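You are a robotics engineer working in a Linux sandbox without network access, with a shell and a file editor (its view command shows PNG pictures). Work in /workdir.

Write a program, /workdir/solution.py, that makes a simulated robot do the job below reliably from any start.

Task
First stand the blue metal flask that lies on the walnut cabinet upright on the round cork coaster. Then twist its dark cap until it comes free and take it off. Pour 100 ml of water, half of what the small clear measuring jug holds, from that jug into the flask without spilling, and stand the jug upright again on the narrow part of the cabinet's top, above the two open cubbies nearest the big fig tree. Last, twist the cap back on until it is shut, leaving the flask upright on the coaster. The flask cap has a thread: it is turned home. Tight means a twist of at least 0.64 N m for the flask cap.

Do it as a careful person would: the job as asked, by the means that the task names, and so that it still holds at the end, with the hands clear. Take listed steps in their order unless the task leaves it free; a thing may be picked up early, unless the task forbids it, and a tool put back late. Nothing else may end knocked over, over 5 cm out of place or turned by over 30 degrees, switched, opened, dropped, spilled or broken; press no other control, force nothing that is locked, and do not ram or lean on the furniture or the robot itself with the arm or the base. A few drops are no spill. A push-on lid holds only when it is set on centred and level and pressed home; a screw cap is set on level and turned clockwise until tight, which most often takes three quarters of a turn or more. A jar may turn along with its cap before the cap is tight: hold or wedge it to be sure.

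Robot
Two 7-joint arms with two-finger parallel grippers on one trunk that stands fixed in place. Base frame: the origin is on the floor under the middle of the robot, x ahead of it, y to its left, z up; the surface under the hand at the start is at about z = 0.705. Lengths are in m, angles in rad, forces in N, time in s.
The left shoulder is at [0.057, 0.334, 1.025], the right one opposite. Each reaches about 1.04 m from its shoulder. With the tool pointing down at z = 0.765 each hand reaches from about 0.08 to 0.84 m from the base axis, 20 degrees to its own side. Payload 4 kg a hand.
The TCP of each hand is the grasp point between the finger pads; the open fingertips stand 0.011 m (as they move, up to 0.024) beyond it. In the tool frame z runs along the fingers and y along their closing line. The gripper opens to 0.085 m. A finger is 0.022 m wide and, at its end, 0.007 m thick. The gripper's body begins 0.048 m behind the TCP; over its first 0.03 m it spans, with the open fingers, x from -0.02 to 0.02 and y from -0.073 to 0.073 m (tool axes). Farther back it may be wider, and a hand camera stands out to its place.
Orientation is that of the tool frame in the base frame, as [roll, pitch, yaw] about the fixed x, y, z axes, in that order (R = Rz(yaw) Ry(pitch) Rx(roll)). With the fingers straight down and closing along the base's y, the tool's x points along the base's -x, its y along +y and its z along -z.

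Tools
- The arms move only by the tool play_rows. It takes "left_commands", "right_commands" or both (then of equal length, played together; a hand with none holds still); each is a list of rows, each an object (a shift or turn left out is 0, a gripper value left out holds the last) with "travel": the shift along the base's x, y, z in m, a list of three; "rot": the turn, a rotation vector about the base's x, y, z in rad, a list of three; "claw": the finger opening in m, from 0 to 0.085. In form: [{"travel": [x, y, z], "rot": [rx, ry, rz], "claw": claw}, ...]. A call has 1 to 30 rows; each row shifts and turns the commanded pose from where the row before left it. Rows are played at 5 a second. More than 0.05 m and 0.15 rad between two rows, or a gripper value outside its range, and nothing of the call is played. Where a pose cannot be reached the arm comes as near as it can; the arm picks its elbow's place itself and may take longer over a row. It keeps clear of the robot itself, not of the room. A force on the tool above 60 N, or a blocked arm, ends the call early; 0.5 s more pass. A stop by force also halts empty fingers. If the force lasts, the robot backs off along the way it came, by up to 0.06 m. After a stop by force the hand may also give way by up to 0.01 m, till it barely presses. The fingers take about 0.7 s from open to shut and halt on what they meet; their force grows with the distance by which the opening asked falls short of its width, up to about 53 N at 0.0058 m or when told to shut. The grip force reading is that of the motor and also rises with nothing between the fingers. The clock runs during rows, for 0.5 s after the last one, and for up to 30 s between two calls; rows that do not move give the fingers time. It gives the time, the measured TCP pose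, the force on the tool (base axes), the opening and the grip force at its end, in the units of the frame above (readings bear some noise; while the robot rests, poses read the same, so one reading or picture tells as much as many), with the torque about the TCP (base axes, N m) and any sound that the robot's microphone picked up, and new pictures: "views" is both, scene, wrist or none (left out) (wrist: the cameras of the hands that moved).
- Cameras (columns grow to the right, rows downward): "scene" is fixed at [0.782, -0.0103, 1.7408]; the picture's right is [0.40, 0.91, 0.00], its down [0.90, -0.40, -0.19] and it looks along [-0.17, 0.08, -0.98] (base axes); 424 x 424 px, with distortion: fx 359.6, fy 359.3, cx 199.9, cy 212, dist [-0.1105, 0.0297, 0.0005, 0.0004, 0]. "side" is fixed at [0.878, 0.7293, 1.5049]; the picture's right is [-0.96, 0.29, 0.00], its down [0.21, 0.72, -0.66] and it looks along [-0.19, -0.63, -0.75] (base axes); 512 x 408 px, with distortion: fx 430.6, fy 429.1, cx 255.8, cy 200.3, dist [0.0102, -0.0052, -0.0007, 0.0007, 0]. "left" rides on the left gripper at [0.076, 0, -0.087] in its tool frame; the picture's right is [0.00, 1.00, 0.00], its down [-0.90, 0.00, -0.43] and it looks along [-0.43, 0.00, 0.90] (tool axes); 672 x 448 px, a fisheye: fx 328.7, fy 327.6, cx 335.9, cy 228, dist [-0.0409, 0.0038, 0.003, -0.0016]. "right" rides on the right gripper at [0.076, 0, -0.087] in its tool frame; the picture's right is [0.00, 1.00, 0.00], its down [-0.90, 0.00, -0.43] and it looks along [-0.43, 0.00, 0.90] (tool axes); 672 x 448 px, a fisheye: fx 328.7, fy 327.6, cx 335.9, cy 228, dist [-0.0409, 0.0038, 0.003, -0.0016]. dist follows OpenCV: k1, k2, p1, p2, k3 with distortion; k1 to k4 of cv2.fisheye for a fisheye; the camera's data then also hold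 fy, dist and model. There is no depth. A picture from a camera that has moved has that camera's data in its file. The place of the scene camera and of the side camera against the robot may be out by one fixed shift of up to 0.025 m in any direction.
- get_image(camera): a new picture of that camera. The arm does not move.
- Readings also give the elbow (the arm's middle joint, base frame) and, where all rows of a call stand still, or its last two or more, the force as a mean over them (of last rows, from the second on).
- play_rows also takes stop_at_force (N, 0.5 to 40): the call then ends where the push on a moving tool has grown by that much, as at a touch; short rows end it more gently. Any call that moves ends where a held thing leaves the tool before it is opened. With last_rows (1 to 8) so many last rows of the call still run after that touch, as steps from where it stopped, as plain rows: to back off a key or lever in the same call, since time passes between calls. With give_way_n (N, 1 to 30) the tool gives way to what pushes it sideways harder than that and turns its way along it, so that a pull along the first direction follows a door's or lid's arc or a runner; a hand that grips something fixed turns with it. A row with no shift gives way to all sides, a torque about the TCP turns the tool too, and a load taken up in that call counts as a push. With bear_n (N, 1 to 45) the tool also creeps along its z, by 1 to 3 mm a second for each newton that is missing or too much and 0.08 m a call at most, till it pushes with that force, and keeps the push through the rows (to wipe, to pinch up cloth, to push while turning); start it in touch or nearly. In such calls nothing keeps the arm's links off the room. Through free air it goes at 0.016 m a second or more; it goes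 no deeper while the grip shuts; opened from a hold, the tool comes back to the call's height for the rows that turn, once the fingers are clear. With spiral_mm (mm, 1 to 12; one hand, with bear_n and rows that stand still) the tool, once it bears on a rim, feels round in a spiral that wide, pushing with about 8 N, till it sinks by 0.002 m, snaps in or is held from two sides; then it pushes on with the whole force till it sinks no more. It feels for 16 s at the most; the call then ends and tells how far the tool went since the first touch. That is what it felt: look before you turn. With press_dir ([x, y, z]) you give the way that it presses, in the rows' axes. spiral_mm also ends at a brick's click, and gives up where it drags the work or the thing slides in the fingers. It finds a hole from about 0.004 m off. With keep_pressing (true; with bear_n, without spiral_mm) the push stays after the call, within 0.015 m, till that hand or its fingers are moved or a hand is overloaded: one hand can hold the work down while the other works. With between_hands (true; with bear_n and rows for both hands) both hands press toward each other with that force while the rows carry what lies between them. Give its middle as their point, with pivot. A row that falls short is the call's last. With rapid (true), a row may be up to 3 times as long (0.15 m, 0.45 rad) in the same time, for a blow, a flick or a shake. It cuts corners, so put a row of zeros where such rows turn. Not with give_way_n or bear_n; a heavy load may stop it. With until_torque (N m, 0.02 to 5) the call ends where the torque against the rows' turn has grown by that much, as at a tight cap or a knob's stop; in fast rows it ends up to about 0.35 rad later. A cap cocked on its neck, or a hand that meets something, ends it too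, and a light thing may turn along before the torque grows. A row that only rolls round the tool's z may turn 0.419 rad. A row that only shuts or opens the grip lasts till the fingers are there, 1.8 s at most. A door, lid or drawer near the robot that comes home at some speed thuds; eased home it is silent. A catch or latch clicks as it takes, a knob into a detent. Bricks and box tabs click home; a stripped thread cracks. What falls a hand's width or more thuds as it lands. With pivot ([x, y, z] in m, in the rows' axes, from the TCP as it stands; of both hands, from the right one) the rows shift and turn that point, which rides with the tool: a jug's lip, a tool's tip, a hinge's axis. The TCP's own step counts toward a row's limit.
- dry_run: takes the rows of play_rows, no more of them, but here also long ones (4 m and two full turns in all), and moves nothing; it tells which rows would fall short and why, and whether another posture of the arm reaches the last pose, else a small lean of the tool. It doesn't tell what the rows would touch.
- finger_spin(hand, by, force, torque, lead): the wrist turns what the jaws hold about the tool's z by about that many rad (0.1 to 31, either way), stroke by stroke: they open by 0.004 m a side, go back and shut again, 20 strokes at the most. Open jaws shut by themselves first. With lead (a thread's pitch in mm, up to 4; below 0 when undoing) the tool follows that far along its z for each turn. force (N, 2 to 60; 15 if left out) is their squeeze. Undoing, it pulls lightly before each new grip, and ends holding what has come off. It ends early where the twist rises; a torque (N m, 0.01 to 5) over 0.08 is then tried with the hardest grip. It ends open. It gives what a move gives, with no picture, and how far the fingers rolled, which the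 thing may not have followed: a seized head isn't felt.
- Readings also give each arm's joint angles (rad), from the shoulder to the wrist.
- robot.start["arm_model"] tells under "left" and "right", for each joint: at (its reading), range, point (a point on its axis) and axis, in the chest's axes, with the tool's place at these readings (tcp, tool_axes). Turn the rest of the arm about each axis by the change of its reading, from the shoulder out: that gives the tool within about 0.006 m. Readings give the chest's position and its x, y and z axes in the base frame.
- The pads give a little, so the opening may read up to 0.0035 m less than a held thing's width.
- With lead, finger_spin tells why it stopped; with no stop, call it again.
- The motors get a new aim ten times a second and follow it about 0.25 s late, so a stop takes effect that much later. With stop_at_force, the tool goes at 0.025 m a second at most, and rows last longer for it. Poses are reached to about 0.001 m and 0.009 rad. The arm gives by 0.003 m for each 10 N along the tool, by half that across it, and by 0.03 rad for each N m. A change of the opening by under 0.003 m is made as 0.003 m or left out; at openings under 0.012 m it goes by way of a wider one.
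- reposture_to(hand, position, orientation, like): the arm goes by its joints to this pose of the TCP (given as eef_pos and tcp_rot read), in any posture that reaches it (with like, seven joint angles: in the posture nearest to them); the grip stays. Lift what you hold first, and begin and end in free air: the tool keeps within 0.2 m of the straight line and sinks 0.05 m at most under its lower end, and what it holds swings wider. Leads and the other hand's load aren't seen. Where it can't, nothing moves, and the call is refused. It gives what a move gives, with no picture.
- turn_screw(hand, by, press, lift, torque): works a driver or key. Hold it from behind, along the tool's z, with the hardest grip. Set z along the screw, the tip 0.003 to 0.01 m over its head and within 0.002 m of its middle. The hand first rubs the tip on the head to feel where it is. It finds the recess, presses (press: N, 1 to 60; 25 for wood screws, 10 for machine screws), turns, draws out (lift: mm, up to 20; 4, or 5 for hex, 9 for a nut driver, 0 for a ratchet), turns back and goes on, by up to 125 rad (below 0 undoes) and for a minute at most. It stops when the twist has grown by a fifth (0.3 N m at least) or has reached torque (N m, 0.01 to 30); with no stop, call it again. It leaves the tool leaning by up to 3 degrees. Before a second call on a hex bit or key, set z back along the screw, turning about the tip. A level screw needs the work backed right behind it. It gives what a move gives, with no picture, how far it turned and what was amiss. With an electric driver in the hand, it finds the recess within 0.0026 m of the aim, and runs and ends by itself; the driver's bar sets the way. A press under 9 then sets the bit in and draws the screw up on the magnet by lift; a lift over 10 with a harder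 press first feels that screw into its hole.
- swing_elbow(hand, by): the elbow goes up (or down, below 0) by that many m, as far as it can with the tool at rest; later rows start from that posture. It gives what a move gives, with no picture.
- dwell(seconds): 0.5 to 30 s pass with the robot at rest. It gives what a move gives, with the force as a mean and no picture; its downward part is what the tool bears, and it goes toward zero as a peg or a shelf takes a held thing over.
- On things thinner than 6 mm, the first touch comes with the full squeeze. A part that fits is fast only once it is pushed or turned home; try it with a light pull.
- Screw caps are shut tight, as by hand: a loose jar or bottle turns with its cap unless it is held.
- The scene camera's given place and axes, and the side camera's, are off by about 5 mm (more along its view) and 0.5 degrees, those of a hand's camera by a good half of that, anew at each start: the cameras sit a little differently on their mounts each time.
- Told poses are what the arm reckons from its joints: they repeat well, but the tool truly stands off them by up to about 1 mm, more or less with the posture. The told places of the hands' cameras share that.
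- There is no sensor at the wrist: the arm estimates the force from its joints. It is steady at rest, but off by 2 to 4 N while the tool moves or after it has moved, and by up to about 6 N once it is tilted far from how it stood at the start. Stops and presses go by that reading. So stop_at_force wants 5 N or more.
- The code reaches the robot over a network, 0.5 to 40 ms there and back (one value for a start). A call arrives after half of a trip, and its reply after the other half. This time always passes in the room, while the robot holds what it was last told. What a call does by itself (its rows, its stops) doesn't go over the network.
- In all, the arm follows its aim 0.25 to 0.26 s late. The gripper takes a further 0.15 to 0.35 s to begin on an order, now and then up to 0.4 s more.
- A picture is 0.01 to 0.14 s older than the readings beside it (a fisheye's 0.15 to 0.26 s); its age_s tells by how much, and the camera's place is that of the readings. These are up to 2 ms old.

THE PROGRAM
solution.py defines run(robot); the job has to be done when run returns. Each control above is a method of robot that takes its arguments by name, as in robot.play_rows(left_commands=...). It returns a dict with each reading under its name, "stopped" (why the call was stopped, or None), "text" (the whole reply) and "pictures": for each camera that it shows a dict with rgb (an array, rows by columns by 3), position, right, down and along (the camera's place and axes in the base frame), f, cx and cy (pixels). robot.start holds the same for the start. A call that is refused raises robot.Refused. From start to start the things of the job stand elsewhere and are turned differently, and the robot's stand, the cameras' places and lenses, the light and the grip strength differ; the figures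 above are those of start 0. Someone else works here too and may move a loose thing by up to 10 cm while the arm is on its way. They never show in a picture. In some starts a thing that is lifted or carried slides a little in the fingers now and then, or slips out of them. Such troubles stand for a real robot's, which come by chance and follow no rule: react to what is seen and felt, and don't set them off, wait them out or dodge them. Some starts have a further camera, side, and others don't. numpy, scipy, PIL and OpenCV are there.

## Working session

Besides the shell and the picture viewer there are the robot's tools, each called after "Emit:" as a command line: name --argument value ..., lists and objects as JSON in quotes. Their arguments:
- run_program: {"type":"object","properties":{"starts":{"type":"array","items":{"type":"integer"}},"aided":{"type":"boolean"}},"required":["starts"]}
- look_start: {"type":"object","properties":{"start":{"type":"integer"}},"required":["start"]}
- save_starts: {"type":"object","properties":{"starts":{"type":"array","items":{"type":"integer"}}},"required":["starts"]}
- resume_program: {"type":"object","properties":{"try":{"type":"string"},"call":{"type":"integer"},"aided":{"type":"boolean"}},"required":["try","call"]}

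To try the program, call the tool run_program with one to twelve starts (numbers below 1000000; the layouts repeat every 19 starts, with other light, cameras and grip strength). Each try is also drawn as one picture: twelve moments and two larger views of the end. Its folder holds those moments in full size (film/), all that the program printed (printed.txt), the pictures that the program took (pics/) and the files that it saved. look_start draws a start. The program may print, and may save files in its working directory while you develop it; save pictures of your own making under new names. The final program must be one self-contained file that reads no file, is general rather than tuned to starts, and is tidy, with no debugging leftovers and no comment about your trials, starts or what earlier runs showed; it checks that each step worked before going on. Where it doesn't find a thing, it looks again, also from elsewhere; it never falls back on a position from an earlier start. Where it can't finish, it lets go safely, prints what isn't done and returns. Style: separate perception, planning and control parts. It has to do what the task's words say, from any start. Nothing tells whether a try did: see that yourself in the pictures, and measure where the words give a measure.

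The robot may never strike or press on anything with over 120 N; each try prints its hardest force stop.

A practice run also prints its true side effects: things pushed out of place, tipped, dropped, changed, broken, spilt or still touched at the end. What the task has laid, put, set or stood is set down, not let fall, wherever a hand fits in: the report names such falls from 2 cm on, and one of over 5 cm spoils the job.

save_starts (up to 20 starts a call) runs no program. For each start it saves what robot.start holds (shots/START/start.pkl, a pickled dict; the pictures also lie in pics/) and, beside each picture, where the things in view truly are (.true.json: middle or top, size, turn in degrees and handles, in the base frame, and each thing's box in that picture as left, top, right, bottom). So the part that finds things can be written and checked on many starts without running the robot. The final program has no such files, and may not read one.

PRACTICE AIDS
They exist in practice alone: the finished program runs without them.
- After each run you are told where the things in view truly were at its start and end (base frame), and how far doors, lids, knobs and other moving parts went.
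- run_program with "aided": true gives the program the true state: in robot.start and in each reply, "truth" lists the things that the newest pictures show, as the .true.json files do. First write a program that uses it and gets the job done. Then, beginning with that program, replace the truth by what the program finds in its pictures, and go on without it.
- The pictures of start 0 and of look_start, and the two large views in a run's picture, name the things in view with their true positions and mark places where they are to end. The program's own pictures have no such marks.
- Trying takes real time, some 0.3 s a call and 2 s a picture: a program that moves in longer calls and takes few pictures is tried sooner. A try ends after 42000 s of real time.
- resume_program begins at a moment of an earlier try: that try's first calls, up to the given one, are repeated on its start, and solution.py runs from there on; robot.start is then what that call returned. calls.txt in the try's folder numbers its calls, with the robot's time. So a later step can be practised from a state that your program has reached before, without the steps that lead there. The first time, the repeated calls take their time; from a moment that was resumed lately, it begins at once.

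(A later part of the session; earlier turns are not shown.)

```bash
cd /workdir && ls && wc -l src/* && cat src/00_head* src/10_geometry*
```

```text
__pycache__
build.sh
crop.py
dev
lst.py
mont.py
pics
runs
shots
solution.py
src
src_bak10
src_bak11
src_bak12
src_bak6
src_bak7
src_bak8
src_bak9
start0
tile.py
v
    13 src/00_head.py
   253 src/10_geometry.py
   166 src/20_views.py
   201 src/22_shapes.py
   271 src/25_eyes.py
   286 src/30_plan.py
   307 src/35_moves.py
   178 src/40_control.py
   215 src/45_crew.py
   454 src/50_job.py
  2344 total
"""Stand the flask on the coaster, open it, pour 100 ml from the jug into it, put the jug away, shut the flask.

Parts: measures and geometry, perception, planning, control, and the job itself.
"""
import contextlib
import copy
import itertools

import cv2
import numpy as np
from scipy import ndimage
from scipy.spatial.transform import Rotation

# ----------------------------------------------------------------------------------------------
# Measures of the things (m) and geometry
# ----------------------------------------------------------------------------------------------

HANDS = ("left", "right")
UP = np.array([0.0, 0.0, 1.0])
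TOP_Z = 0.705
FULL_OPEN = 0.085

COASTER_R, COASTER_H = 0.050, 0.006
FLASK_R, FLASK_H = 0.033, 0.2215
SHOULDER_H, MOUTH_H, NECK_R, BORE_R = 0.1795, 0.2022, 0.0272, 0.0233
CAP_H, CAP_BORE_R = 0.041, 0.0285
LENGTHS = {"flask": FLASK_H, "cap": CAP_H, "jug": 0.0, "coaster": 0.0}

# Jug frame: origin in the middle of its foot, x toward the spout, z up.
JUG_H, JUG_FLOOR, JUG_FOOT_R, JUG_RIM_R = 0.145, 0.0038, 0.0497, 0.0583
JUG_FLARE = (JUG_RIM_R - JUG_FOOT_R) / JUG_H
JUG_LIP = np.array([0.072, 0.0, JUG_H])
SPILL_X, HANDLE_X, HANDLE_SLANT = 0.061, -0.095, 0.036

rad = np.radians
POUR_READY, POUR_STEEPEST = rad(55), rad(82)

# The hand's camera in the tool frame.
CAMERA_AT, CAMERA_DIP = np.array([0.0763, 0.0, -0.0866]), rad(25.5)
CAMERA_ALONG = np.array([-np.sin(CAMERA_DIP), 0.0, np.cos(CAMERA_DIP)])
CAMERA_MOUNT = np.vstack([np.column_stack([(0, 1, 0), np.cross(CAMERA_ALONG, (0, 1, 0)), CAMERA_ALONG, CAMERA_AT]),
                          (0, 0, 0, 1)])


def other(hand):
    return HANDS[1 - HANDS.index(hand)]


def unit(v):
    return np.asarray(v, float) / np.linalg.norm(v, axis=-1, keepdims=True)


def level(yaw):
    """Horizontal unit vector with this bearing."""
    return np.array([np.cos(yaw), np.sin(yaw), 0.0])


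def bearing(v):
    return float(np.arctan2(v[1], v[0]))


def wrap(angle):
    return (angle + np.pi) % (2 * np.pi) - np.pi


def turn(x=0.0, y=0.0, z=0.0):
    return Rotation.from_rotvec([x, y, z]).as_matrix()


def pose(p=(0.0, 0.0, 0.0), R=np.eye(3)):
    T = np.eye(4)
    T[:3, :3], T[:3, 3] = R, p
    return T


def inverse(T):
    return pose(-T[:3, :3].T @ T[:3, 3], T[:3, :3].T)


def apply(T, points):
    """Points (n, 3) or one point under one pose or a stack of poses."""
    points = np.asarray(points, float)
    moved = points @ np.swapaxes(T[..., :3, :3], -1, -2)
    return moved + (T[..., :3, 3] if points.ndim == 1 else T[..., None, :3, 3])


def shifted(T, shift):
    return pose(T[:3, 3] + shift, T[:3, :3])


def backed(T, distance):
    """A tool pose drawn back along its fingers."""
    return shifted(T, -distance * T[:3, 2])


def facing(yaw, pitch, roll=0.0):
    """Tool axes with the fingers at this bearing and dip; without roll the camera is on top."""
    return turn(z=yaw) @ turn(y=pitch) @ np.array([[0.0, 0, 1], [0, -1, 0], [1, 0, 0]]) @ turn(z=roll)


def rotation_between(A, B):
    return Rotation.from_matrix(B[:3, :3] @ A[:3, :3].T).as_rotvec()


def gap(A, B):
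    """Distance and angle between two poses."""
    return np.linalg.norm(B[:3, 3] - A[:3, 3]), np.linalg.norm(rotation_between(A, B))


def differs(A, B, distance, angle):
    return max(np.divide(gap(A, B), (distance, angle))) > 1


def between(A, B, parts):
    parts = np.asarray(parts, float)[:, None]
    out = np.tile(np.eye(4), (len(parts), 1, 1))
    out[:, :3, :3] = Rotation.from_rotvec(parts * rotation_between(A, B)).as_matrix() @ A[:3, :3]
    out[:, :3, 3] = A[:3, 3] + parts * (B[:3, 3] - A[:3, 3])
    return out


def densify(keys, step, swing):
    """Poses through the keys, the first included, no further apart than step and swing."""
    out = [keys[0][None]]
    for A, B in zip(keys, keys[1:]):
        distance, angle = gap(A, B)
        n = max(1, int(np.ceil(max(distance / step, angle / swing))))
        out.append(between(A, B, np.arange(1, n + 1) / n))
    return np.concatenate(out)


def sweep(A, B, long_way=False):
    """Keys from A to B on which the fingers swing the short way while the tool rolls about them."""
    axis = np.cross(A[:3, 2], B[:3, 2])
    swing = axis / max(np.linalg.norm(axis), 1e-9) * np.arctan2(np.linalg.norm(axis), A[:3, 2] @ B[:3, 2])
    roll = bearing((turn(*swing) @ A[:3, :3]).T @ B[:3, 0])
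    roll -= long_way * np.copysign(2 * np.pi, roll)
    return [pose(A[:3, 3] + f * (B[:3, 3] - A[:3, 3]), turn(*f * swing) @ A[:3, :3] @ turn(z=f * roll))
            for f in np.linspace(0, 1, 7)]


def standing(foot, yaw=0.0):
    return pose(foot, turn(z=yaw))


def at_height(T, z):
    return shifted(T, (z - T[2, 3]) * UP)


def lean(T):
    return float(np.arccos(np.clip(T[2, 2], -1, 1)))


def stands(T):
    return lean(T) < rad(45)


def lies(T):
    return rad(45) <= lean(T) < rad(135)


def middle_of(thing, place):
    return apply(place, LENGTHS[thing] / 2 * UP)


def turned_over(cap):
    return cap @ pose(CAP_H * UP, turn(x=np.pi))


def ring(radius, z, angles):
    angles = np.asarray(angles, float)
    return np.stack([radius * np.cos(angles), radius * np.sin(angles), z + 0 * angles], -1)


def around(n):
    return np.arange(n) * 2 * np.pi / n


def fractions(n):
    return (np.arange(n) + 0.5) / n


def span(a, b):
    """Distance between two points as seen from above."""
    return np.linalg.norm((a - b)[..., :2], axis=-1)


def jug_radius(z):
    return JUG_FOOT_R + JUG_FLARE * z


def inner_radius(z):
    return jug_radius(z) - 0.0019


def volume_to(height):
    """Water (ml) in the upright jug when it stands this high."""
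    low, high = inner_radius(JUG_FLOOR), inner_radius(height)
    return 1e6 * np.pi * (height - JUG_FLOOR) * (low ** 2 + low * high + high ** 2) / 3


def volume_kept(tilt):
    """The most water (ml) that the jug keeps at this tilt: what lies below the level of its spout."""
    z = JUG_FLOOR + (JUG_H - JUG_FLOOR) * fractions(200)
    shore = np.clip((SPILL_X - (JUG_H - z) / np.tan(tilt)) / inner_radius(z), -1, 1)
    sections = inner_radius(z) ** 2 * (np.arccos(shore) - shore * np.sqrt(1 - shore ** 2))
    return 1e6 * sections.mean() * (JUG_H - JUG_FLOOR)


def height_of(volume):
    heights = np.linspace(JUG_FLOOR, JUG_H, 50)
    return float(np.interp(volume, volume_to(heights), heights))


def tilt_keeping(volume):
    tilts = np.linspace(POUR_STEEPEST, POUR_READY, 50)
    return float(np.interp(volume, [volume_kept(tilt) for tilt in tilts], tilts))


class Cabinet:
    """The L-shaped top: origin in the middle of its narrow part, back toward the wall, left along the wall."""

    HALF_DEPTH, HALF_LENGTH, WING_DEPTH, WING_USED = 0.188, 0.331, 0.79, 0.52

    def __init__(self, frame):
        self.frame, self.origin, self.back, self.left = frame, frame[:3, 3], frame[:3, 0], frame[:3, 1]
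        plant, cloth = self.point(-0.03, -0.88), self.point(0.01, -0.60)
        # Posts to keep off: the corner with the plant, the cloth before it, and the robot's own mast.
        self.clutter = np.array([(*plant[:2], 0.23, TOP_Z + 0.5), (*cloth[:2], 0.11, TOP_Z + 0.055),
                                 (-0.03, 0.0, 0.07, 2.0)])

    def point(self, back, left):
        return self.origin + np.multiply.outer(back, self.back) + np.multiply.outer(left, self.left)

    def margin(self, points, narrow_only=False):
        """How far points lie inside the outline of the top's part that is in use."""
        u, v = (points - self.origin) @ self.back, (points - self.origin) @ self.left
        end = self.HALF_LENGTH + (0 if narrow_only else self.WING_USED)
        strip = np.minimum(self.HALF_DEPTH - np.abs(u), np.minimum(self.HALF_LENGTH - v, v + end))
        if narrow_only:
            return strip
        wing = np.min([self.HALF_DEPTH - u, u - self.HALF_DEPTH + self.WING_DEPTH, -self.HALF_LENGTH - v, v + end], 0)
        return np.maximum(strip, wing)

    def spots(self, margin, narrow_only=False, step=0.05):
        grid = self.point(*np.meshgrid(np.arange(-0.6, 0.2, step), np.arange(-0.85, 0.35, step))).reshape(-1, 3)
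        return grid[self.margin(grid, narrow_only) >= margin]


class World:
    """Where the things are. A thing that is in a hand, or left out of a plan, is None."""

    def __init__(self, cabinet):
        self.cabinet = cabinet
        self.coaster = self.flask = self.cap = self.jug = None
        self.capped = True

    @property
    def seat(self):
        """The middle of the coaster's upper face."""
        return self.coaster[:3, 3]

    def but(self, **changes):
        changed = copy.copy(self)
        changed.__dict__.update(changes)
        return changed
```

```bash
cd /workdir && cat src/30_plan*
```

```text
# ----------------------------------------------------------------------------------------------
# Planning: kinematics, clearance and the choice of postures
# ----------------------------------------------------------------------------------------------

class Chain:
    """Kinematics of one arm, on stacks of postures."""

    SWIVELS = rad([0, -25, 25, -50, 50, -75, 75])
    EASY_NM, LIFTS_NM, BEARS_NM = 32.0, 34.3, 36.5

    def __init__(self, start, hand):
        model = start["arm_model"][hand]
        axes, origin = np.array(start["chest axes"], float).T, np.array(start["chest position"], float)
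        self.at = np.array(model["at"])
        self.low, self.high = np.array(model["range"]).T
        self.points = np.array(model["point"]) @ axes.T + origin
        self.axes = unit(np.array(model["axis"]) @ axes.T)
        tool_axes = Rotation.from_matrix(axes @ np.array(model["tool_axes"]).T).as_matrix()
        self.tool = pose(axes @ np.array(model["tcp"]) + origin, tool_axes)
        self.cross = np.array([np.cross(np.eye(3), a) for a in self.axes])
        tool, points, straight = (x[0] for x in self.forward(np.zeros((1, 7))))
        self.straight_tool, self.signs = tool[:3, :3], np.sign(straight[::2, 2])
        self.shoulder = np.array([*points[0, :2], points[1, 2]])
        self.inward = -np.sign(self.shoulder[1])
        self.upper, self.fore, self.wrist = np.diff([*points[1::2, 2], tool[2, 3]])

    def forward(self, q):
        """Tool poses, and a point on and the direction of each joint's axis."""
        angles, n = q - self.at, len(q)
        R, t = np.tile(np.eye(3), (n, 1, 1)), np.zeros((n, 3))
        points, axes = np.empty((n, 7, 3)), np.empty((n, 7, 3))
        for i, K in enumerate(self.cross):
            points[:, i], axes[:, i] = R @ self.points[i] + t, R @ self.axes[i]
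            a = angles[:, i, None, None]
            R = R @ (np.eye(3) + np.sin(a) * K + (1 - np.cos(a)) * (K @ K))
            t = points[:, i] - R @ self.points[i]
        T = np.tile(np.eye(4), (n, 1, 1))
        T[:, :3, :3], T[:, :3, 3] = R, t
        return T @ self.tool, points, axes

    def solve(self, q, goals, rounds=3):
        """Least joint motion toward the goals, as the robot makes it; also the miss and the joints' places."""
        for k in range(rounds + 1):
            T, points, axes = self.forward(q)
            E = goals[..., :3, :3] @ np.swapaxes(T[:, :3, :3], 1, 2)
            spin = 0.5 * np.stack([E[:, 2, 1] - E[:, 1, 2], E[:, 0, 2] - E[:, 2, 0], E[:, 1, 0] - E[:, 0, 1]], 1)
            error = np.concatenate([goals[..., :3, 3] - T[:, :3, 3], 0.3 * spin], 1)
            if k == rounds:
                return q, np.linalg.norm(error, axis=1) + (np.trace(E, axis1=1, axis2=2) < 1), points
            Jt = np.concatenate([np.cross(axes, T[:, None, :3, 3] - points), 0.3 * axes], 2)
            step = (Jt @ np.linalg.solve(np.swapaxes(Jt, 1, 2) @ Jt + 2e-5 * np.eye(6), error[..., None]))[..., 0]
            step *= np.minimum(1, 0.4 / np.maximum(np.abs(step).max(1, keepdims=True), 1e-9))
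            q = np.clip(q + step, self.low, self.high)

    def stretch(self, T):
        """Distance from the shoulder to the wrist."""
        return np.linalg.norm(T[..., :3, 3] - self.wrist * T[..., :3, 2] - self.shoulder, axis=-1)

    def postures(self, T):
        """Postures that reach a pose: several places of the elbow, with either set of the wrist."""
        line = T[:3, 3] - self.wrist * T[:3, 2] - self.shoulder
        length = np.clip(np.linalg.norm(line), 0.15, self.upper + self.fore - 1e-3)
        line = unit(line)
        side = unit(np.cross(UP, line))
        along = (self.upper ** 2 - self.fore ** 2 + length ** 2) / (2 * length)
        found = []
        for swivel in self.SWIVELS:
            out = np.cos(swivel) * np.cross(line, side) + np.sin(swivel) * side
            elbow = along * line + np.sqrt(self.upper ** 2 - along ** 2) * out
            a1, q2 = bearing(elbow), np.arccos(elbow[2] / self.upper)
            R = turn(z=a1) @ turn(y=q2)
            fore = R.T @ unit(length * line - elbow)
            a3, q4 = bearing(fore), np.arccos(np.clip(fore[2], -1, 1))
            M = (R @ turn(z=a3) @ turn(y=q4)).T @ T[:3, :3] @ self.straight_tool.T
            for flip in (1, -1):
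                a5, a7 = bearing(flip * M[:2, 2]), np.arctan2(flip * M[2, 1], -flip * M[2, 0])
                q1, q3, q5, q7 = self.signs * [a1, a3, a5, a7]
                found.append([q1, q2, q3, q4, q5, flip * np.arccos(np.clip(M[2, 2], -1, 1)), q7])
        q, miss, _ = self.solve(np.clip(found, self.low, self.high), T, 5)
        return q[miss < 1e-3]

    def crossing(self, joints):
        """How far the elbow stands out toward the other arm."""
        side = unit(np.cross(UP, joints[:, 5] - self.shoulder))
        return self.inward * ((joints[:, 3] - self.shoulder) * side).sum(1) - 0.05

    def strain(self, q, joints, tools, load):
        """Torque (N m) of the arm's and the load's weight about the joint that lifts the upper arm."""
        elbow, wrist, hand = (p - joints[:, 1] for p in (joints[:, 3], joints[:, 5], tools[..., :3, 3]))
        weighted = 19.42 * elbow + 30.29 * wrist + 3.45 * tools[..., :3, 2] + (load.weight if load else 0) * hand
        return (weighted * ring(1, 0, self.signs[0] * q[:, 0])).sum(1)

    def slack(self, q):
        """Angle left to the nearest joint stop."""
        return np.minimum(q - self.low, self.high - q).min(-1)


def balls(centres, radius):
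    centres = np.atleast_2d(np.asarray(centres, float))
    return np.column_stack([centres, np.broadcast_to(radius, len(centres))])


def moved_balls(T, shape):
    return balls(apply(T, shape[:, :3]), shape[:, 3])


def hand_shape(opening):
    """Balls that cover the hand, in the tool frame."""
    y, out = opening / 2, 0.013 * (1 - (opening / FULL_OPEN) ** 2)
    paired = [(0, y + 0.004, out + 0.003, 0.012), (0, y + 0.010, out - 0.025, 0.016),
              (0, 0.7 * y + 0.027, -0.050, 0.019), (0, 0.3 * y + 0.035, -0.085, 0.019), (0.050, 0.024, -0.153, 0.029)]
    single = [(0, 0, -0.075, 0.026), (0, 0, -0.125, 0.040), (0, 0, -0.165, 0.040), (0, 0, -0.21, 0.040),
              (0, 0, -0.26, 0.042), (0.079, 0, -0.100, 0.023), (-0.042, 0, -0.105, 0.025)]
    return np.array(single + [(x, s * y, z, r) for x, y, z, r in paired for s in (1, -1)])


def arm_balls(joints):
    """Centres and radii of balls along the upper arm and the forearm."""
    shoulder, elbow, wrist = (joints[..., i, None, :] for i in (1, 3, 5))
    f, g = np.linspace(0.2, 1, 6)[:, None], np.linspace(0.2, 1, 5)[:, None]
    centres = np.concatenate([shoulder + f * (elbow - shoulder), elbow + g * (wrist - elbow)], -2)
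    return centres, np.array([0.055] * 5 + [0.068] + [0.05] * 4 + [0.06])


def arm_bodies(chain, postures, opening, load=None):
    """Balls that cover a whole arm with its hand and load, in one posture or in several."""
    tools, joints, _ = chain.forward(np.atleast_2d(postures))
    riding = hand_shape(opening) if load is None else np.concatenate([hand_shape(opening), load.balls])
    return np.concatenate([*(balls(*arm_balls(j)) for j in joints), *(moved_balls(T, riding) for T in tools)])


SHAPES = {
    "flask": balls([(0, 0, z) for z in np.linspace(0.02, FLASK_H - 0.02, 7)], 0.039),
    "cap": balls(np.concatenate([ring(0.02, z, around(6)) for z in (0.012, CAP_H - 0.012)]), 0.016),
    "jug": balls(np.concatenate([ring(jug_radius(z) - 0.010, z, around(12)) for z in np.linspace(0.011, 0.137, 6)]
                                + [[(HANDLE_X, 0, z) for z in (0.04, 0.065, 0.09, 0.115)]]
                                + [[(-0.078, 0, 0.127), (0.060, 0, 0.136)]]), 0.012),
}
WEIGHTS = {"flask": 4.0, "cap": 0.4, "jug": 4.0}


def posts_of(world):
    """What stands or lies on the top, as upright posts: x, y, radius and the height of the upper end."""
    posts = list(world.cabinet.clutter)
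    if world.flask is not None and lies(world.flask):
        posts += [(*apply(world.flask, (0, 0, z))[:2], 0.036, TOP_Z + 2 * FLASK_R) for z in np.linspace(0.02, 0.2, 7)]
    elif world.flask is not None:
        x, y, z = world.flask[:3, 3]
        posts += [(x, y, FLASK_R, z + (FLASK_H if world.capped else SHOULDER_H)), (x, y, NECK_R, z + MOUTH_H)]
    if world.cap is not None:
        posts += [(*world.cap[:2, 3], FLASK_R, TOP_Z + CAP_H)]
    if world.jug is not None:
        parts = [(0.0, JUG_RIM_R, JUG_H), (0.045, 0.027, JUG_H), (-0.07, 0.013, 0.137), (-0.089, 0.014, 0.137)]
        posts += [(*apply(world.jug, (x, 0, 0))[:2], r, TOP_Z + h) for x, r, h in parts]
    return np.array(posts)


class Room:
    """What a moving arm has to stay clear of: the wall, the top, the things on it and the other arm."""

    def __init__(self, world, bodies=None):
        self.cabinet, self.posts, self.bodies = world.cabinet, posts_of(world), bodies
        self.wall = world.cabinet.HALF_DEPTH

    def clearance(self, centres, radii, above_top=True):
        """Least gap of each set of balls (..., n, 3)."""
        free = self.wall - (centres - self.cabinet.origin) @ self.cabinet.back
        if above_top:
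            free = np.minimum(free, centres[..., 2] - TOP_Z + 0.008)
        x, y, radius, top = self.posts.T
        out, over = np.hypot(centres[..., :1] - x, centres[..., 1:2] - y) - radius, centres[..., 2:] - top
        free = np.minimum(free, np.where((out > 0) & (over > 0), np.hypot(out, over), np.maximum(out, over)).min(-1))
        if self.bodies is not None:
            c = self.bodies[:, :3]
            squares = (centres ** 2).sum(-1)[..., None] - 2 * centres @ c.T + (c ** 2).sum(-1)
            free = np.minimum(free, (np.sqrt(np.maximum(squares, 0)) - self.bodies[:, 3]).min(-1))
        return (free - radii).min(-1)

    def arm_clearance(self, joints):
        return self.clearance(*arm_balls(joints)) - 0.015


class Leg:
    """A stretch of tool poses, with the grip on what is carried along and the room they move in.

    The hand and the load may have rooms of their own, which leave out what they are meant to come close to.
    An escape may begin closer to things than a route otherwise may, as long as it comes no closer.
    """

    least_bend = 0.0

    def __init__(self, keys, room, opening, load=None, hand_room=None, load_room=None, aloft=True, escape=False):
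        self.keys, self.opening, self.load, self.aloft, self.escape = list(keys), opening, load, aloft, escape
        self.room, self.hand_room, self.load_room = room, hand_room or room, load_room or room

    def reversed(self):
        back = copy.copy(self)
        back.keys = self.keys[::-1]
        return back

    def tool_clearance(self, poses):
        parts = [(hand_shape(self.opening), self.hand_room, True)]
        parts += [(self.load.balls, self.load_room, self.aloft)] if self.load else []
        gaps = [room.clearance(apply(poses, shape[:, :3]), shape[:, 3], aloft) for shape, room, aloft in parts]
        return min(g.min() + self.escape * np.clip(0.013 - g[0], 0, 0.015) for g in gaps)


class Route:
    """Legs that one arm goes through without a change of posture, and how well it can."""

    MIN_GAP, GOOD_GAP, MIN_SLACK, GOOD_SLACK = 0.010, 0.04, 0.08, 0.3

    def __init__(self, legs, cost=0.0, **details):
        self.legs, self.cost = legs, cost
        self.__dict__.update(details)
        self.postures = self.score = self.away = None

    @property
    def start(self):
        return self.legs[0].keys[0]

    def after(self, leg, **details):
        self.legs = [leg, *self.legs]
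        self.__dict__.update(details)
        return self

    def reversed(self):
        back = copy.copy(self)
        back.legs, back.postures = [leg.reversed() for leg in self.legs[::-1]], self.postures[::-1]
        return back

    def rate(self, chain, starts=None, near=None):
        """Picks the best first posture, out of the given ones or of all; False if none gets through."""
        spare = chain.upper + chain.fore - max(chain.stretch(np.array(leg.keys)).max() for leg in self.legs)
        if spare < 0.003:
            return False
        tool_gap, paths = self.GOOD_GAP, []
        for leg in self.legs:
            paths.append(densify(leg.keys, 0.035, 0.16))
            tool_gap = min(tool_gap, leg.tool_clearance(paths[-1]))
            if tool_gap < self.MIN_GAP:
                return False
        q = chain.postures(self.start) if starts is None else np.atleast_2d(starts)
        if not len(q):
            return False
        trace, gaps, fits = [q], [self.legs[0].room.arm_clearance(chain.forward(q)[1])], np.ones(len(q), bool)
        begun, crossing, worst = starts is not None, np.zeros(len(q)), np.zeros(len(q))
        for leg, path in zip(self.legs, paths):
            for T in path:
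                q, miss, joints = chain.solve(q, T)
                strain, lifting = chain.strain(q, joints, T, leg.load), trace[-1][:, 1] - q[:, 1] > 0.005
                fits &= (miss < 1.5e-3) & (np.abs(q - trace[-1]).max(1) < 0.6) & (np.abs(q[:, 5]) >= leg.least_bend)
                fits &= strain < np.where(lifting, chain.LIFTS_NM, chain.BEARS_NM) + 0.4 * begun
                if not fits.any():
                    return False
                crossing, worst = np.maximum(crossing, chain.crossing(joints)), np.maximum(worst, strain)
                trace.append(q)
                gaps.append(leg.room.arm_clearance(joints))
        trace, gaps = np.array(trace), np.array(gaps)
        slacks, jumps, bend = chain.slack(trace), np.abs(np.diff(trace, axis=0)).max(2), np.abs(trace[..., 5]).min(0)
        fits &= gaps.min(0) > np.minimum(self.MIN_GAP, gaps[0] - 0.003 if begun else 1)
        fits &= slacks.min(0) > np.minimum(self.MIN_SLACK, slacks[0] - 0.01 if begun else 1)
        if not fits.any():
            return False
        score = ((tool_gap + np.minimum(gaps.min(0), self.GOOD_GAP)) / self.GOOD_GAP + min(spare / 0.03, 1)
                 + np.minimum(slacks.min(0) / self.GOOD_SLACK, 1) - np.maximum(0.4 - bend, 0) - 3 * crossing
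                 - 0.05 * (jumps + 5 * np.maximum(jumps - 0.3, 0)).sum(0) - 0.3 * np.maximum(worst - chain.EASY_NM, 0))
        away = np.zeros(len(q)) if near is None else 0.08 * np.abs(trace[0] - near).sum(1)
        k = np.argmax(np.where(fits, score - away, -np.inf))
        self.postures, self.score, self.away = trace[:, k], score[k] - self.cost, away[k]
        return True


def best_routes(chain, routes, starts=None, near=None, enough=6):
    """The first few routes that can be gone, best first; the routes come in order of preference."""
    good = list(itertools.islice((r for r in routes if r.rate(chain, starts, near)), enough))
    return sorted(good, key=lambda route: route.away - route.score)


def ranked(routes, count=6):
    """The first few of these rated routes, best first."""
    return sorted(itertools.islice(routes, count), key=lambda route: -route.score)


def best(routes, count=6):
    return next(iter(ranked(routes, count)), None)
```

```bash
cd /workdir && cat src/35_moves*
```

```text
# ----------------------------------------------------------------------------------------------
# Planning: grips, and the routes for each part of the job
# ----------------------------------------------------------------------------------------------

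class Grip:
    """How a hand takes a thing: the tool's pose in the thing's frame, the opening before, and the width held."""

    def __init__(self, thing, tool, opening, width, cost=0.0, from_above=False):
        self.thing, self.tool, self.opening, self.width = thing, tool, opening, width
        self.cost, self.from_above, self.weight, self.unslid = cost, from_above, WEIGHTS[thing], self

    @property
    def balls(self):
        return moved_balls(inverse(self.tool), SHAPES[self.thing])

    def before(self, T):
        return shifted(T, 0.07 * UP) if self.from_above else backed(T, 0.10)

    @property
    def has_slid(self):
        return differs(self.tool, self.unslid.tool, 0.005, 0.1)

    def slid_to(self, tool):
        slid = copy.copy(self)
        slid.tool = tool
        return slid


def spread(step, limit):
    """Angles about zero, the smallest first."""
    return rad(sorted(range(-limit, limit + 1, step), key=abs))


def round_grips(thing, height, pitches):
    return [Grip(thing, pose(height * UP, facing(0, rad(pitch))), FULL_OPEN, 2 * FLASK_R, 0.1 * rank)
            for rank, pitch in enumerate(pitches)]


def handle_grip(yaw, pitch, height, opening, width, cost):
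    on_handle = pose((HANDLE_X, 0, height), turn(y=-HANDLE_SLANT) @ facing(rad(yaw), rad(pitch)))
    return Grip("jug", backed(on_handle, 0.006), opening, width, cost)


def rim_grip(angle, side, pitch):
    on_wall = pose((jug_radius(0.128), 0, 0.134), turn(y=rad(5)) @ facing(side * np.pi / 2, rad(pitch)))
    return Grip("jug", pose(R=turn(z=rad(angle))) @ on_wall, 0.04, 0.007, 0.3 + (60 - pitch) / 50, from_above=True)


STAND_GRIPS = round_grips("flask", 0.14, (20, 30, 10, 40, 0))
HOLD_GRIPS = round_grips("flask", 0.06, (12, 20))
CAP_GRIPS = round_grips("cap", CAP_H - 0.019, (35, 45, 30, 60))
POUR_GRIPS = [handle_grip(yaw, pitch, 0.085, 0.032, 0.010, 0.1 * rank)
              for rank, pitch in enumerate((20, 10, 30)) for yaw in (-90, 90)]
JUG_GRIPS = ([handle_grip(0, pitch, 0.10, 0.05, 0.021, 0.0) for pitch in (30, 15, 50)] + POUR_GRIPS
             + [rim_grip(sign * angle, side, pitch) for pitch in (60, 50, 75) for angle in range(50, 151, 20)
                for sign in (1, -1) for side in (1, -1)])

# Shifts out of a tight place: away from the shoulder, to the left, and up.
OUTLETS = [(-0.03, 0, 0.12), (-0.12, 0, 0.08), (-0.10, 0, 0.22), (0, 0, 0.14), (0.06, 0, 0.13),
           (0, 0.05, 0.14), (0, -0.05, 0.14), (0.05, 0.08, 0.08), (0.05, -0.08, 0.08)]


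def cap_seat(flask):
    return flask @ pose((FLASK_H - CAP_H) * UP)


def pouring_pose(flask, azimuth, tilt):
    """The jug at this tilt: its lip closes in on the mouth, and stays over it once water can run."""
    tilts = (0, rad(40), POUR_READY)
    short, above = np.interp(tilt, tilts, (0.075, 0.035, 0.008)), np.interp(tilt, tilts, (0.045, 0.035, 0.020))
    R = turn(z=azimuth) @ turn(y=tilt)
    return pose(flask[:3, 3] + (MOUTH_H + above) * UP - short * level(azimuth) - R @ JUG_LIP, R)


class Planner:
    """Routes for one arm in a given world, past the given bodies of the other arm."""

    def __init__(self, chain, world, bodies=None):
        self.chain, self.world, self.bodies = chain, world, bodies

    def room(self, **changes):
        return Room(self.world.but(**changes), self.bodies)

    def heading(self, point):
        return bearing(point - self.chain.shoulder)

    def feasible(self, *legs):
        return Route(legs).rate(self.chain)

    def reach(self, grip, place):
        T = place @ grip.tool
        return Leg([grip.before(T), T], self.room(**{grip.thing: place}), grip.opening,
                   hand_room=self.room(**{grip.thing: None}))

    def leave(self, grip, place):
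        return self.reach(grip, place).reversed()

    def carry(self, grip, places, aloft=False):
        """A thing that stands right at the wall may be lifted along it."""
        room, load_room, cabinet = self.room(**{grip.thing: None}), self.room(**{grip.thing: None}), self.world.cabinet
        from_top = places[0][2, 3] < TOP_Z + 0.04 and len(places) > 1
        if from_top:
            shape = moved_balls(places[0], SHAPES[grip.thing])
            hindmost = ((shape[:, :3] - cabinet.origin) @ cabinet.back + shape[:, 3]).max()
            load_room.wall = max(room.wall, hindmost + 0.013)
        return Leg([P @ grip.tool for P in places], room, grip.width, grip, None, load_room, aloft, from_top)

    def upright_ways(self, A, B):
        """Places of a thing on its way from A to B: straight, by a detour toward the arm, or over everything."""
        low = max(A[2, 3], B[2, 3], TOP_Z + 0.05)
        off_wall = -0.01 * self.world.cabinet.back * (A[2, 3] < TOP_Z + 0.02)
        a, b = shifted(at_height(A, low), off_wall), at_height(B, low)
        middle = between(a, b, [0.5])[0]
        yield 0.0, [A, a, b, B]
        for detour in (0.10, 0.20):
            yield detour, [A, a, shifted(middle, -detour * level(self.heading(middle[:3, 3]))), b, B]
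        yield 0.4, [A, a, at_height(a, TOP_Z + 0.28), at_height(B, TOP_Z + 0.28), B]

    def turned_places(self, grip, foot, step, limit):
        """Upright places at this foot, by how far they turn the hand from the arm's own heading."""
        for offset in spread(step, limit):
            yield abs(offset), standing(foot, self.heading(foot) + offset - bearing(grip.tool[:3, 2]))

    def looks(self, target, distance, dips, outward, opening):
        """Poses of an empty hand whose camera looks at the target from this distance, about this steeply."""
        for offset, (rank, dip), roll in itertools.product(spread(20, 40), enumerate(rad(dips)), (0, np.pi)):
            yaw = self.heading(target) + self.chain.inward * outward + offset
            R = facing(yaw, dip - np.cos(roll) * CAMERA_DIP, roll)
            T = pose(target - R @ (CAMERA_AT + distance * CAMERA_ALONG), R)
            yield Route([Leg([T], self.room(), opening)], (0.3 + 2 * abs(outward)) * abs(offset) + 0.2 * rank)

    def stand_ups(self, grip, start):
        """Legs that take the held flask from wherever it is onto the coaster, and the hand away from it."""
        T = start @ grip.tool
        for (turned, goal), height, long_way in itertools.product(
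                self.turned_places(grip, self.world.seat, 15, 45), (0.25, 0.33), (False, True)):
            swing = sweep(at_height(T, TOP_Z + height), at_height(goal @ grip.tool, TOP_Z + height), long_way)
            places = [key @ inverse(grip.tool) for key in swing]
            yield Route([self.carry(grip, [start, places[0]]), self.carry(grip, places, aloft=True),
                         self.carry(grip, [places[-1], goal]), self.leave(grip, goal)],
                        grip.cost + 0.3 * turned, grip=grip, goal=goal)

    def flask_moves(self):
        """Take the flask, lying or standing, and stand it on the coaster."""
        flask = self.world.flask
        for grip in STAND_GRIPS:
            for place in [flask] if lies(flask) else [P for _, P in self.turned_places(grip, flask[:3, 3], 20, 40)]:
                take = self.reach(grip, place)
                if self.feasible(take):
                    moves = self.stand_ups(grip, place) if lies(flask) else self.puts(grip, place, [self.world.seat])
                    yield from best_routes(self.chain, (route.after(take) for route in moves), enough=3)

    def holds(self, station=None):
        """Take the standing flask low on its body; with a station, also carry it there."""
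        for grip in HOLD_GRIPS:
            for turned, place in self.turned_places(grip, self.world.flask[:3, 3], 15, 60):
                take = self.reach(grip, place)
                if station is None:
                    yield Route([take], grip.cost + 0.2 * turned, grip=grip, place=place, goal=place)
                elif self.feasible(take):
                    yield from (r.after(take, place=place) for r in self.puts(grip, place, [station], False))

    def twists(self, grips):
        """Strokes about the flask's axis from one turn of the hand to another, and the cap's way off its seat."""
        flask, bare = self.world.flask, self.room(flask=None)
        opened = self.room(capped=False)
        heading = self.heading(flask[:3, 3])
        for width, grip, middle in itertools.product(rad([90, 70, 50, 35, 25]), grips, spread(10, 60)):
            yaws = heading + middle + width * np.linspace(-0.5, 0.5, 5)
            keys = [cap_seat(standing(flask[:3, 3], yaw)) @ grip.tool for yaw in yaws]
            lifted = [shifted(key, 0.05 * UP) for key in keys[::-1]]
            away = shifted(lifted[-1], -0.10 * level(yaws[0]))
            to_and_fro = [*keys, *keys[-2::-1], *keys[1:]]
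            strokes = Leg([grip.before(keys[0]), *to_and_fro], self.room(), FULL_OPEN, hand_room=bare)
            strokes.least_bend = 0.3
            yield Route([strokes,
                         Leg([keys[-1], lifted[0]], opened, grip.width, grip, bare, bare),
                         Leg([*lifted, away], opened, grip.width, grip)],
                        grip.cost + (np.pi / 2 - width) + 0.2 * abs(middle), grip=grip, yaws=(yaws[0], yaws[-1]))

    def cap_takes(self, grips):
        """Take the cap from where it stands on the top."""
        for grip in grips:
            for turned, place in self.turned_places(grip, self.world.cap[:3, 3], 20, 60):
                yield Route([self.reach(grip, place), self.carry(grip, [place, shifted(place, 0.1 * UP)])],
                            grip.cost + 0.2 * turned, grip=grip, place=place)

    def cap_spots(self):
        """Free spots out of the way of the flask, those that are handy for this arm first."""
        handy = self.chain.shoulder + 0.66 * level(self.heading(self.world.seat) - self.chain.inward * rad(25))
        spots = [spot for spot in self.free_spots("cap", 0.06) if span(spot, self.world.seat) > 0.2]
        return sorted(spots, key=lambda spot: span(spot, handy))

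    def cap_puts(self, grip):
        """Stand the held cap on the top."""
        for spot in self.cap_spots():
            for turned, goal in self.turned_places(grip, spot, 30, 30):
                yield Route([self.carry(grip, [shifted(goal, 0.1 * UP), goal]), self.leave(grip, goal)],
                            0.2 * turned, grip=grip, goal=goal)

    def cap_moves(self, spots):
        """Take the cap and stand it on one of these spots."""
        for take in best_routes(self.chain, self.cap_takes(CAP_GRIPS)):
            moves = self.puts(take.grip, take.place, spots)
            yield from best_routes(self.chain, (route.after(take.legs[0]) for route in moves), enough=2)

    def tilt(self, grip, azimuth):
        places = [pouring_pose(self.world.flask, azimuth, tilt) for tilt in (0, rad(40), POUR_READY, POUR_STEEPEST)]
        return Leg([P @ grip.tool for P in places], self.room(jug=None), grip.width, grip,
                   load_room=self.room(jug=None, flask=None))

    def tilts(self, grip, start):
        """Bring the held jug to the flask and tip it."""
        for turned, place in self.turned_places(grip, self.world.flask[:3, 3], 12, 72):
            azimuth = bearing(place[:3, 0])
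            tilt = self.tilt(grip, azimuth)
            if self.feasible(tilt):
                for detour, way in self.upright_ways(start, pouring_pose(self.world.flask, azimuth, 0)):
                    yield Route([self.carry(grip, way), tilt], grip.cost + detour + 0.1 * turned,
                                grip=grip, azimuth=azimuth)

    def pours(self):
        """Take the jug where it stands and pour from it."""
        for grip in POUR_GRIPS:
            take = self.reach(grip, self.world.jug)
            if self.feasible(take):
                yield from best_routes(self.chain, (r.after(take) for r in self.tilts(grip, self.world.jug)), enough=4)

    def puts(self, grip, start, goals, leave=True):
        """Stand the held thing on one of these goals: whole poses, or spots where any turn will do."""
        for rank, spot in enumerate(goals):
            for turned, goal in [(0.0, spot)] if spot.ndim == 2 else self.turned_places(grip, spot, 15, 60):
                end = self.leave(grip, goal)
                if self.feasible(self.carry(grip, [goal]), end):
                    for detour, way in self.upright_ways(start, goal):
                        yield Route([self.carry(grip, way)] + [end] * leave,
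                                    grip.cost + detour + 0.2 * turned + 0.03 * rank, grip=grip, goal=goal)

    def free_spots(self, thing, margin, narrow_only=False):
        """Spots on the top where this thing would stand well clear of all else."""
        spots = self.world.cabinet.spots(margin, narrow_only)
        radius = JUG_RIM_R if thing == "jug" else FLASK_R
        gaps = self.room(**{thing: None}).clearance((spots + 0.03 * UP)[:, None], radius, False)
        return spots[(gaps > 0.04) & (span(spots, self.world.seat) > COASTER_R + radius + 0.05)]

    def jug_spots(self):
        """Free spots on the narrow top, those near its middle first."""
        middle = self.world.cabinet.point(-0.02, 0.08)
        return sorted(self.free_spots("jug", 0.085, True), key=lambda spot: span(spot, middle))

    def jug_moves(self):
        """Take the jug and stand it on the narrow top."""
        for grip in JUG_GRIPS:
            take = self.reach(grip, self.world.jug)
            if self.feasible(take):
                moves = self.puts(grip, self.world.jug, self.jug_spots())
                yield from best_routes(self.chain, (route.after(take) for route in moves), enough=2)

    def stagings(self, pourer):
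        """Move the jug to a place and a turn from which the pourer can take it by the handle and pour."""
        jug = self.world.jug
        takes = best_routes(self.chain, (Route([self.reach(g, jug)], g.cost, grip=g) for g in JUG_GRIPS), enough=12)
        handy = pourer.chain.shoulder + 0.68 * level(pourer.heading(self.world.seat) - pourer.chain.inward * rad(22))
        spots = sorted(self.free_spots("jug", 0.085), key=lambda spot: span(spot, handy))
        for foot, side in itertools.product(spots[:40:4], POUR_GRIPS[:2]):
            for turned, goal in pourer.turned_places(side, foot, 25, 75):
                moves = (Route([take.legs[0], self.carry(take.grip, way), self.leave(take.grip, goal)],
                               take.cost + detour + 0.2 * turned, grip=take.grip, goal=goal)
                         for take in takes[:6] if self.feasible(self.leave(take.grip, goal))
                         for detour, way in self.upright_ways(jug, goal))
                for move in best_routes(self.chain, moves, enough=3)[:1]:
                    pour = next(Planner(pourer.chain, pourer.world.but(jug=goal), pourer.bodies).pours(), None)
                    if pour:
                        move.score += pour.score
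                        yield move

    def outlets(self, q, T, opening, load):
        """Straight ways from a pose into freer air: where each ends, and the posture there."""
        yield T, q
        for shift in OUTLETS:
            end = shifted(T, turn(z=self.heading(T[:3, 3])) @ shift)
            way = Route([Leg([T, end], self.room(), opening, load, escape=True)])
            if way.rate(self.chain, q):
                yield end, way.postures[-1]

    def transit(self, q, T, route, opening, load):
        """A way from the posture q and pose T to the route's start: poses, then postures (or none), then poses."""
        room = self.room()
        ends = (q, T), (route.postures[0], route.start)
        pairs = list(itertools.product(*(itertools.islice(self.outlets(*end, opening, load), 4) for end in ends)))
        pairs.sort(key=lambda pair: gap(T, pair[0][0])[0] + gap(route.start, pair[1][0])[0])
        for long_way, ((A, _), (B, _)) in itertools.product((False, True), pairs):
            keys = [T, *sweep(A, B, long_way), route.start]
            whole = Route([Leg(keys, room, opening, load, escape=True), *route.legs], route.cost)
            if whole.rate(self.chain, q) and whole.score > route.score - 0.7:
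                return keys, None, None
        for lift, ((A, a), (B, b)) in itertools.product((0.0, 0.3), pairs):
            raised = lift * np.eye(7)[1]
            stops = [a, a - raised, b - raised, b] if lift else [a, b]
            postures = np.concatenate([np.linspace(*ends, 25) for ends in zip(stops, stops[1:])])
            tools, joints, _ = self.chain.forward(postures)
            leg, arm_gaps = Leg([], room, opening, load), room.arm_clearance(joints)
            needed = np.clip(min(leg.tool_clearance(tools[[0, -1]]), *arm_gaps[[0, -1]]) - 0.008, 0.02, 0.045)
            borne = self.chain.strain(postures, joints, tools, load).max() < self.chain.LIFTS_NM
            if borne and min(leg.tool_clearance(tools), arm_gaps.min()) > needed:
                return [T, A], stops, [B, route.start]
        return None
```

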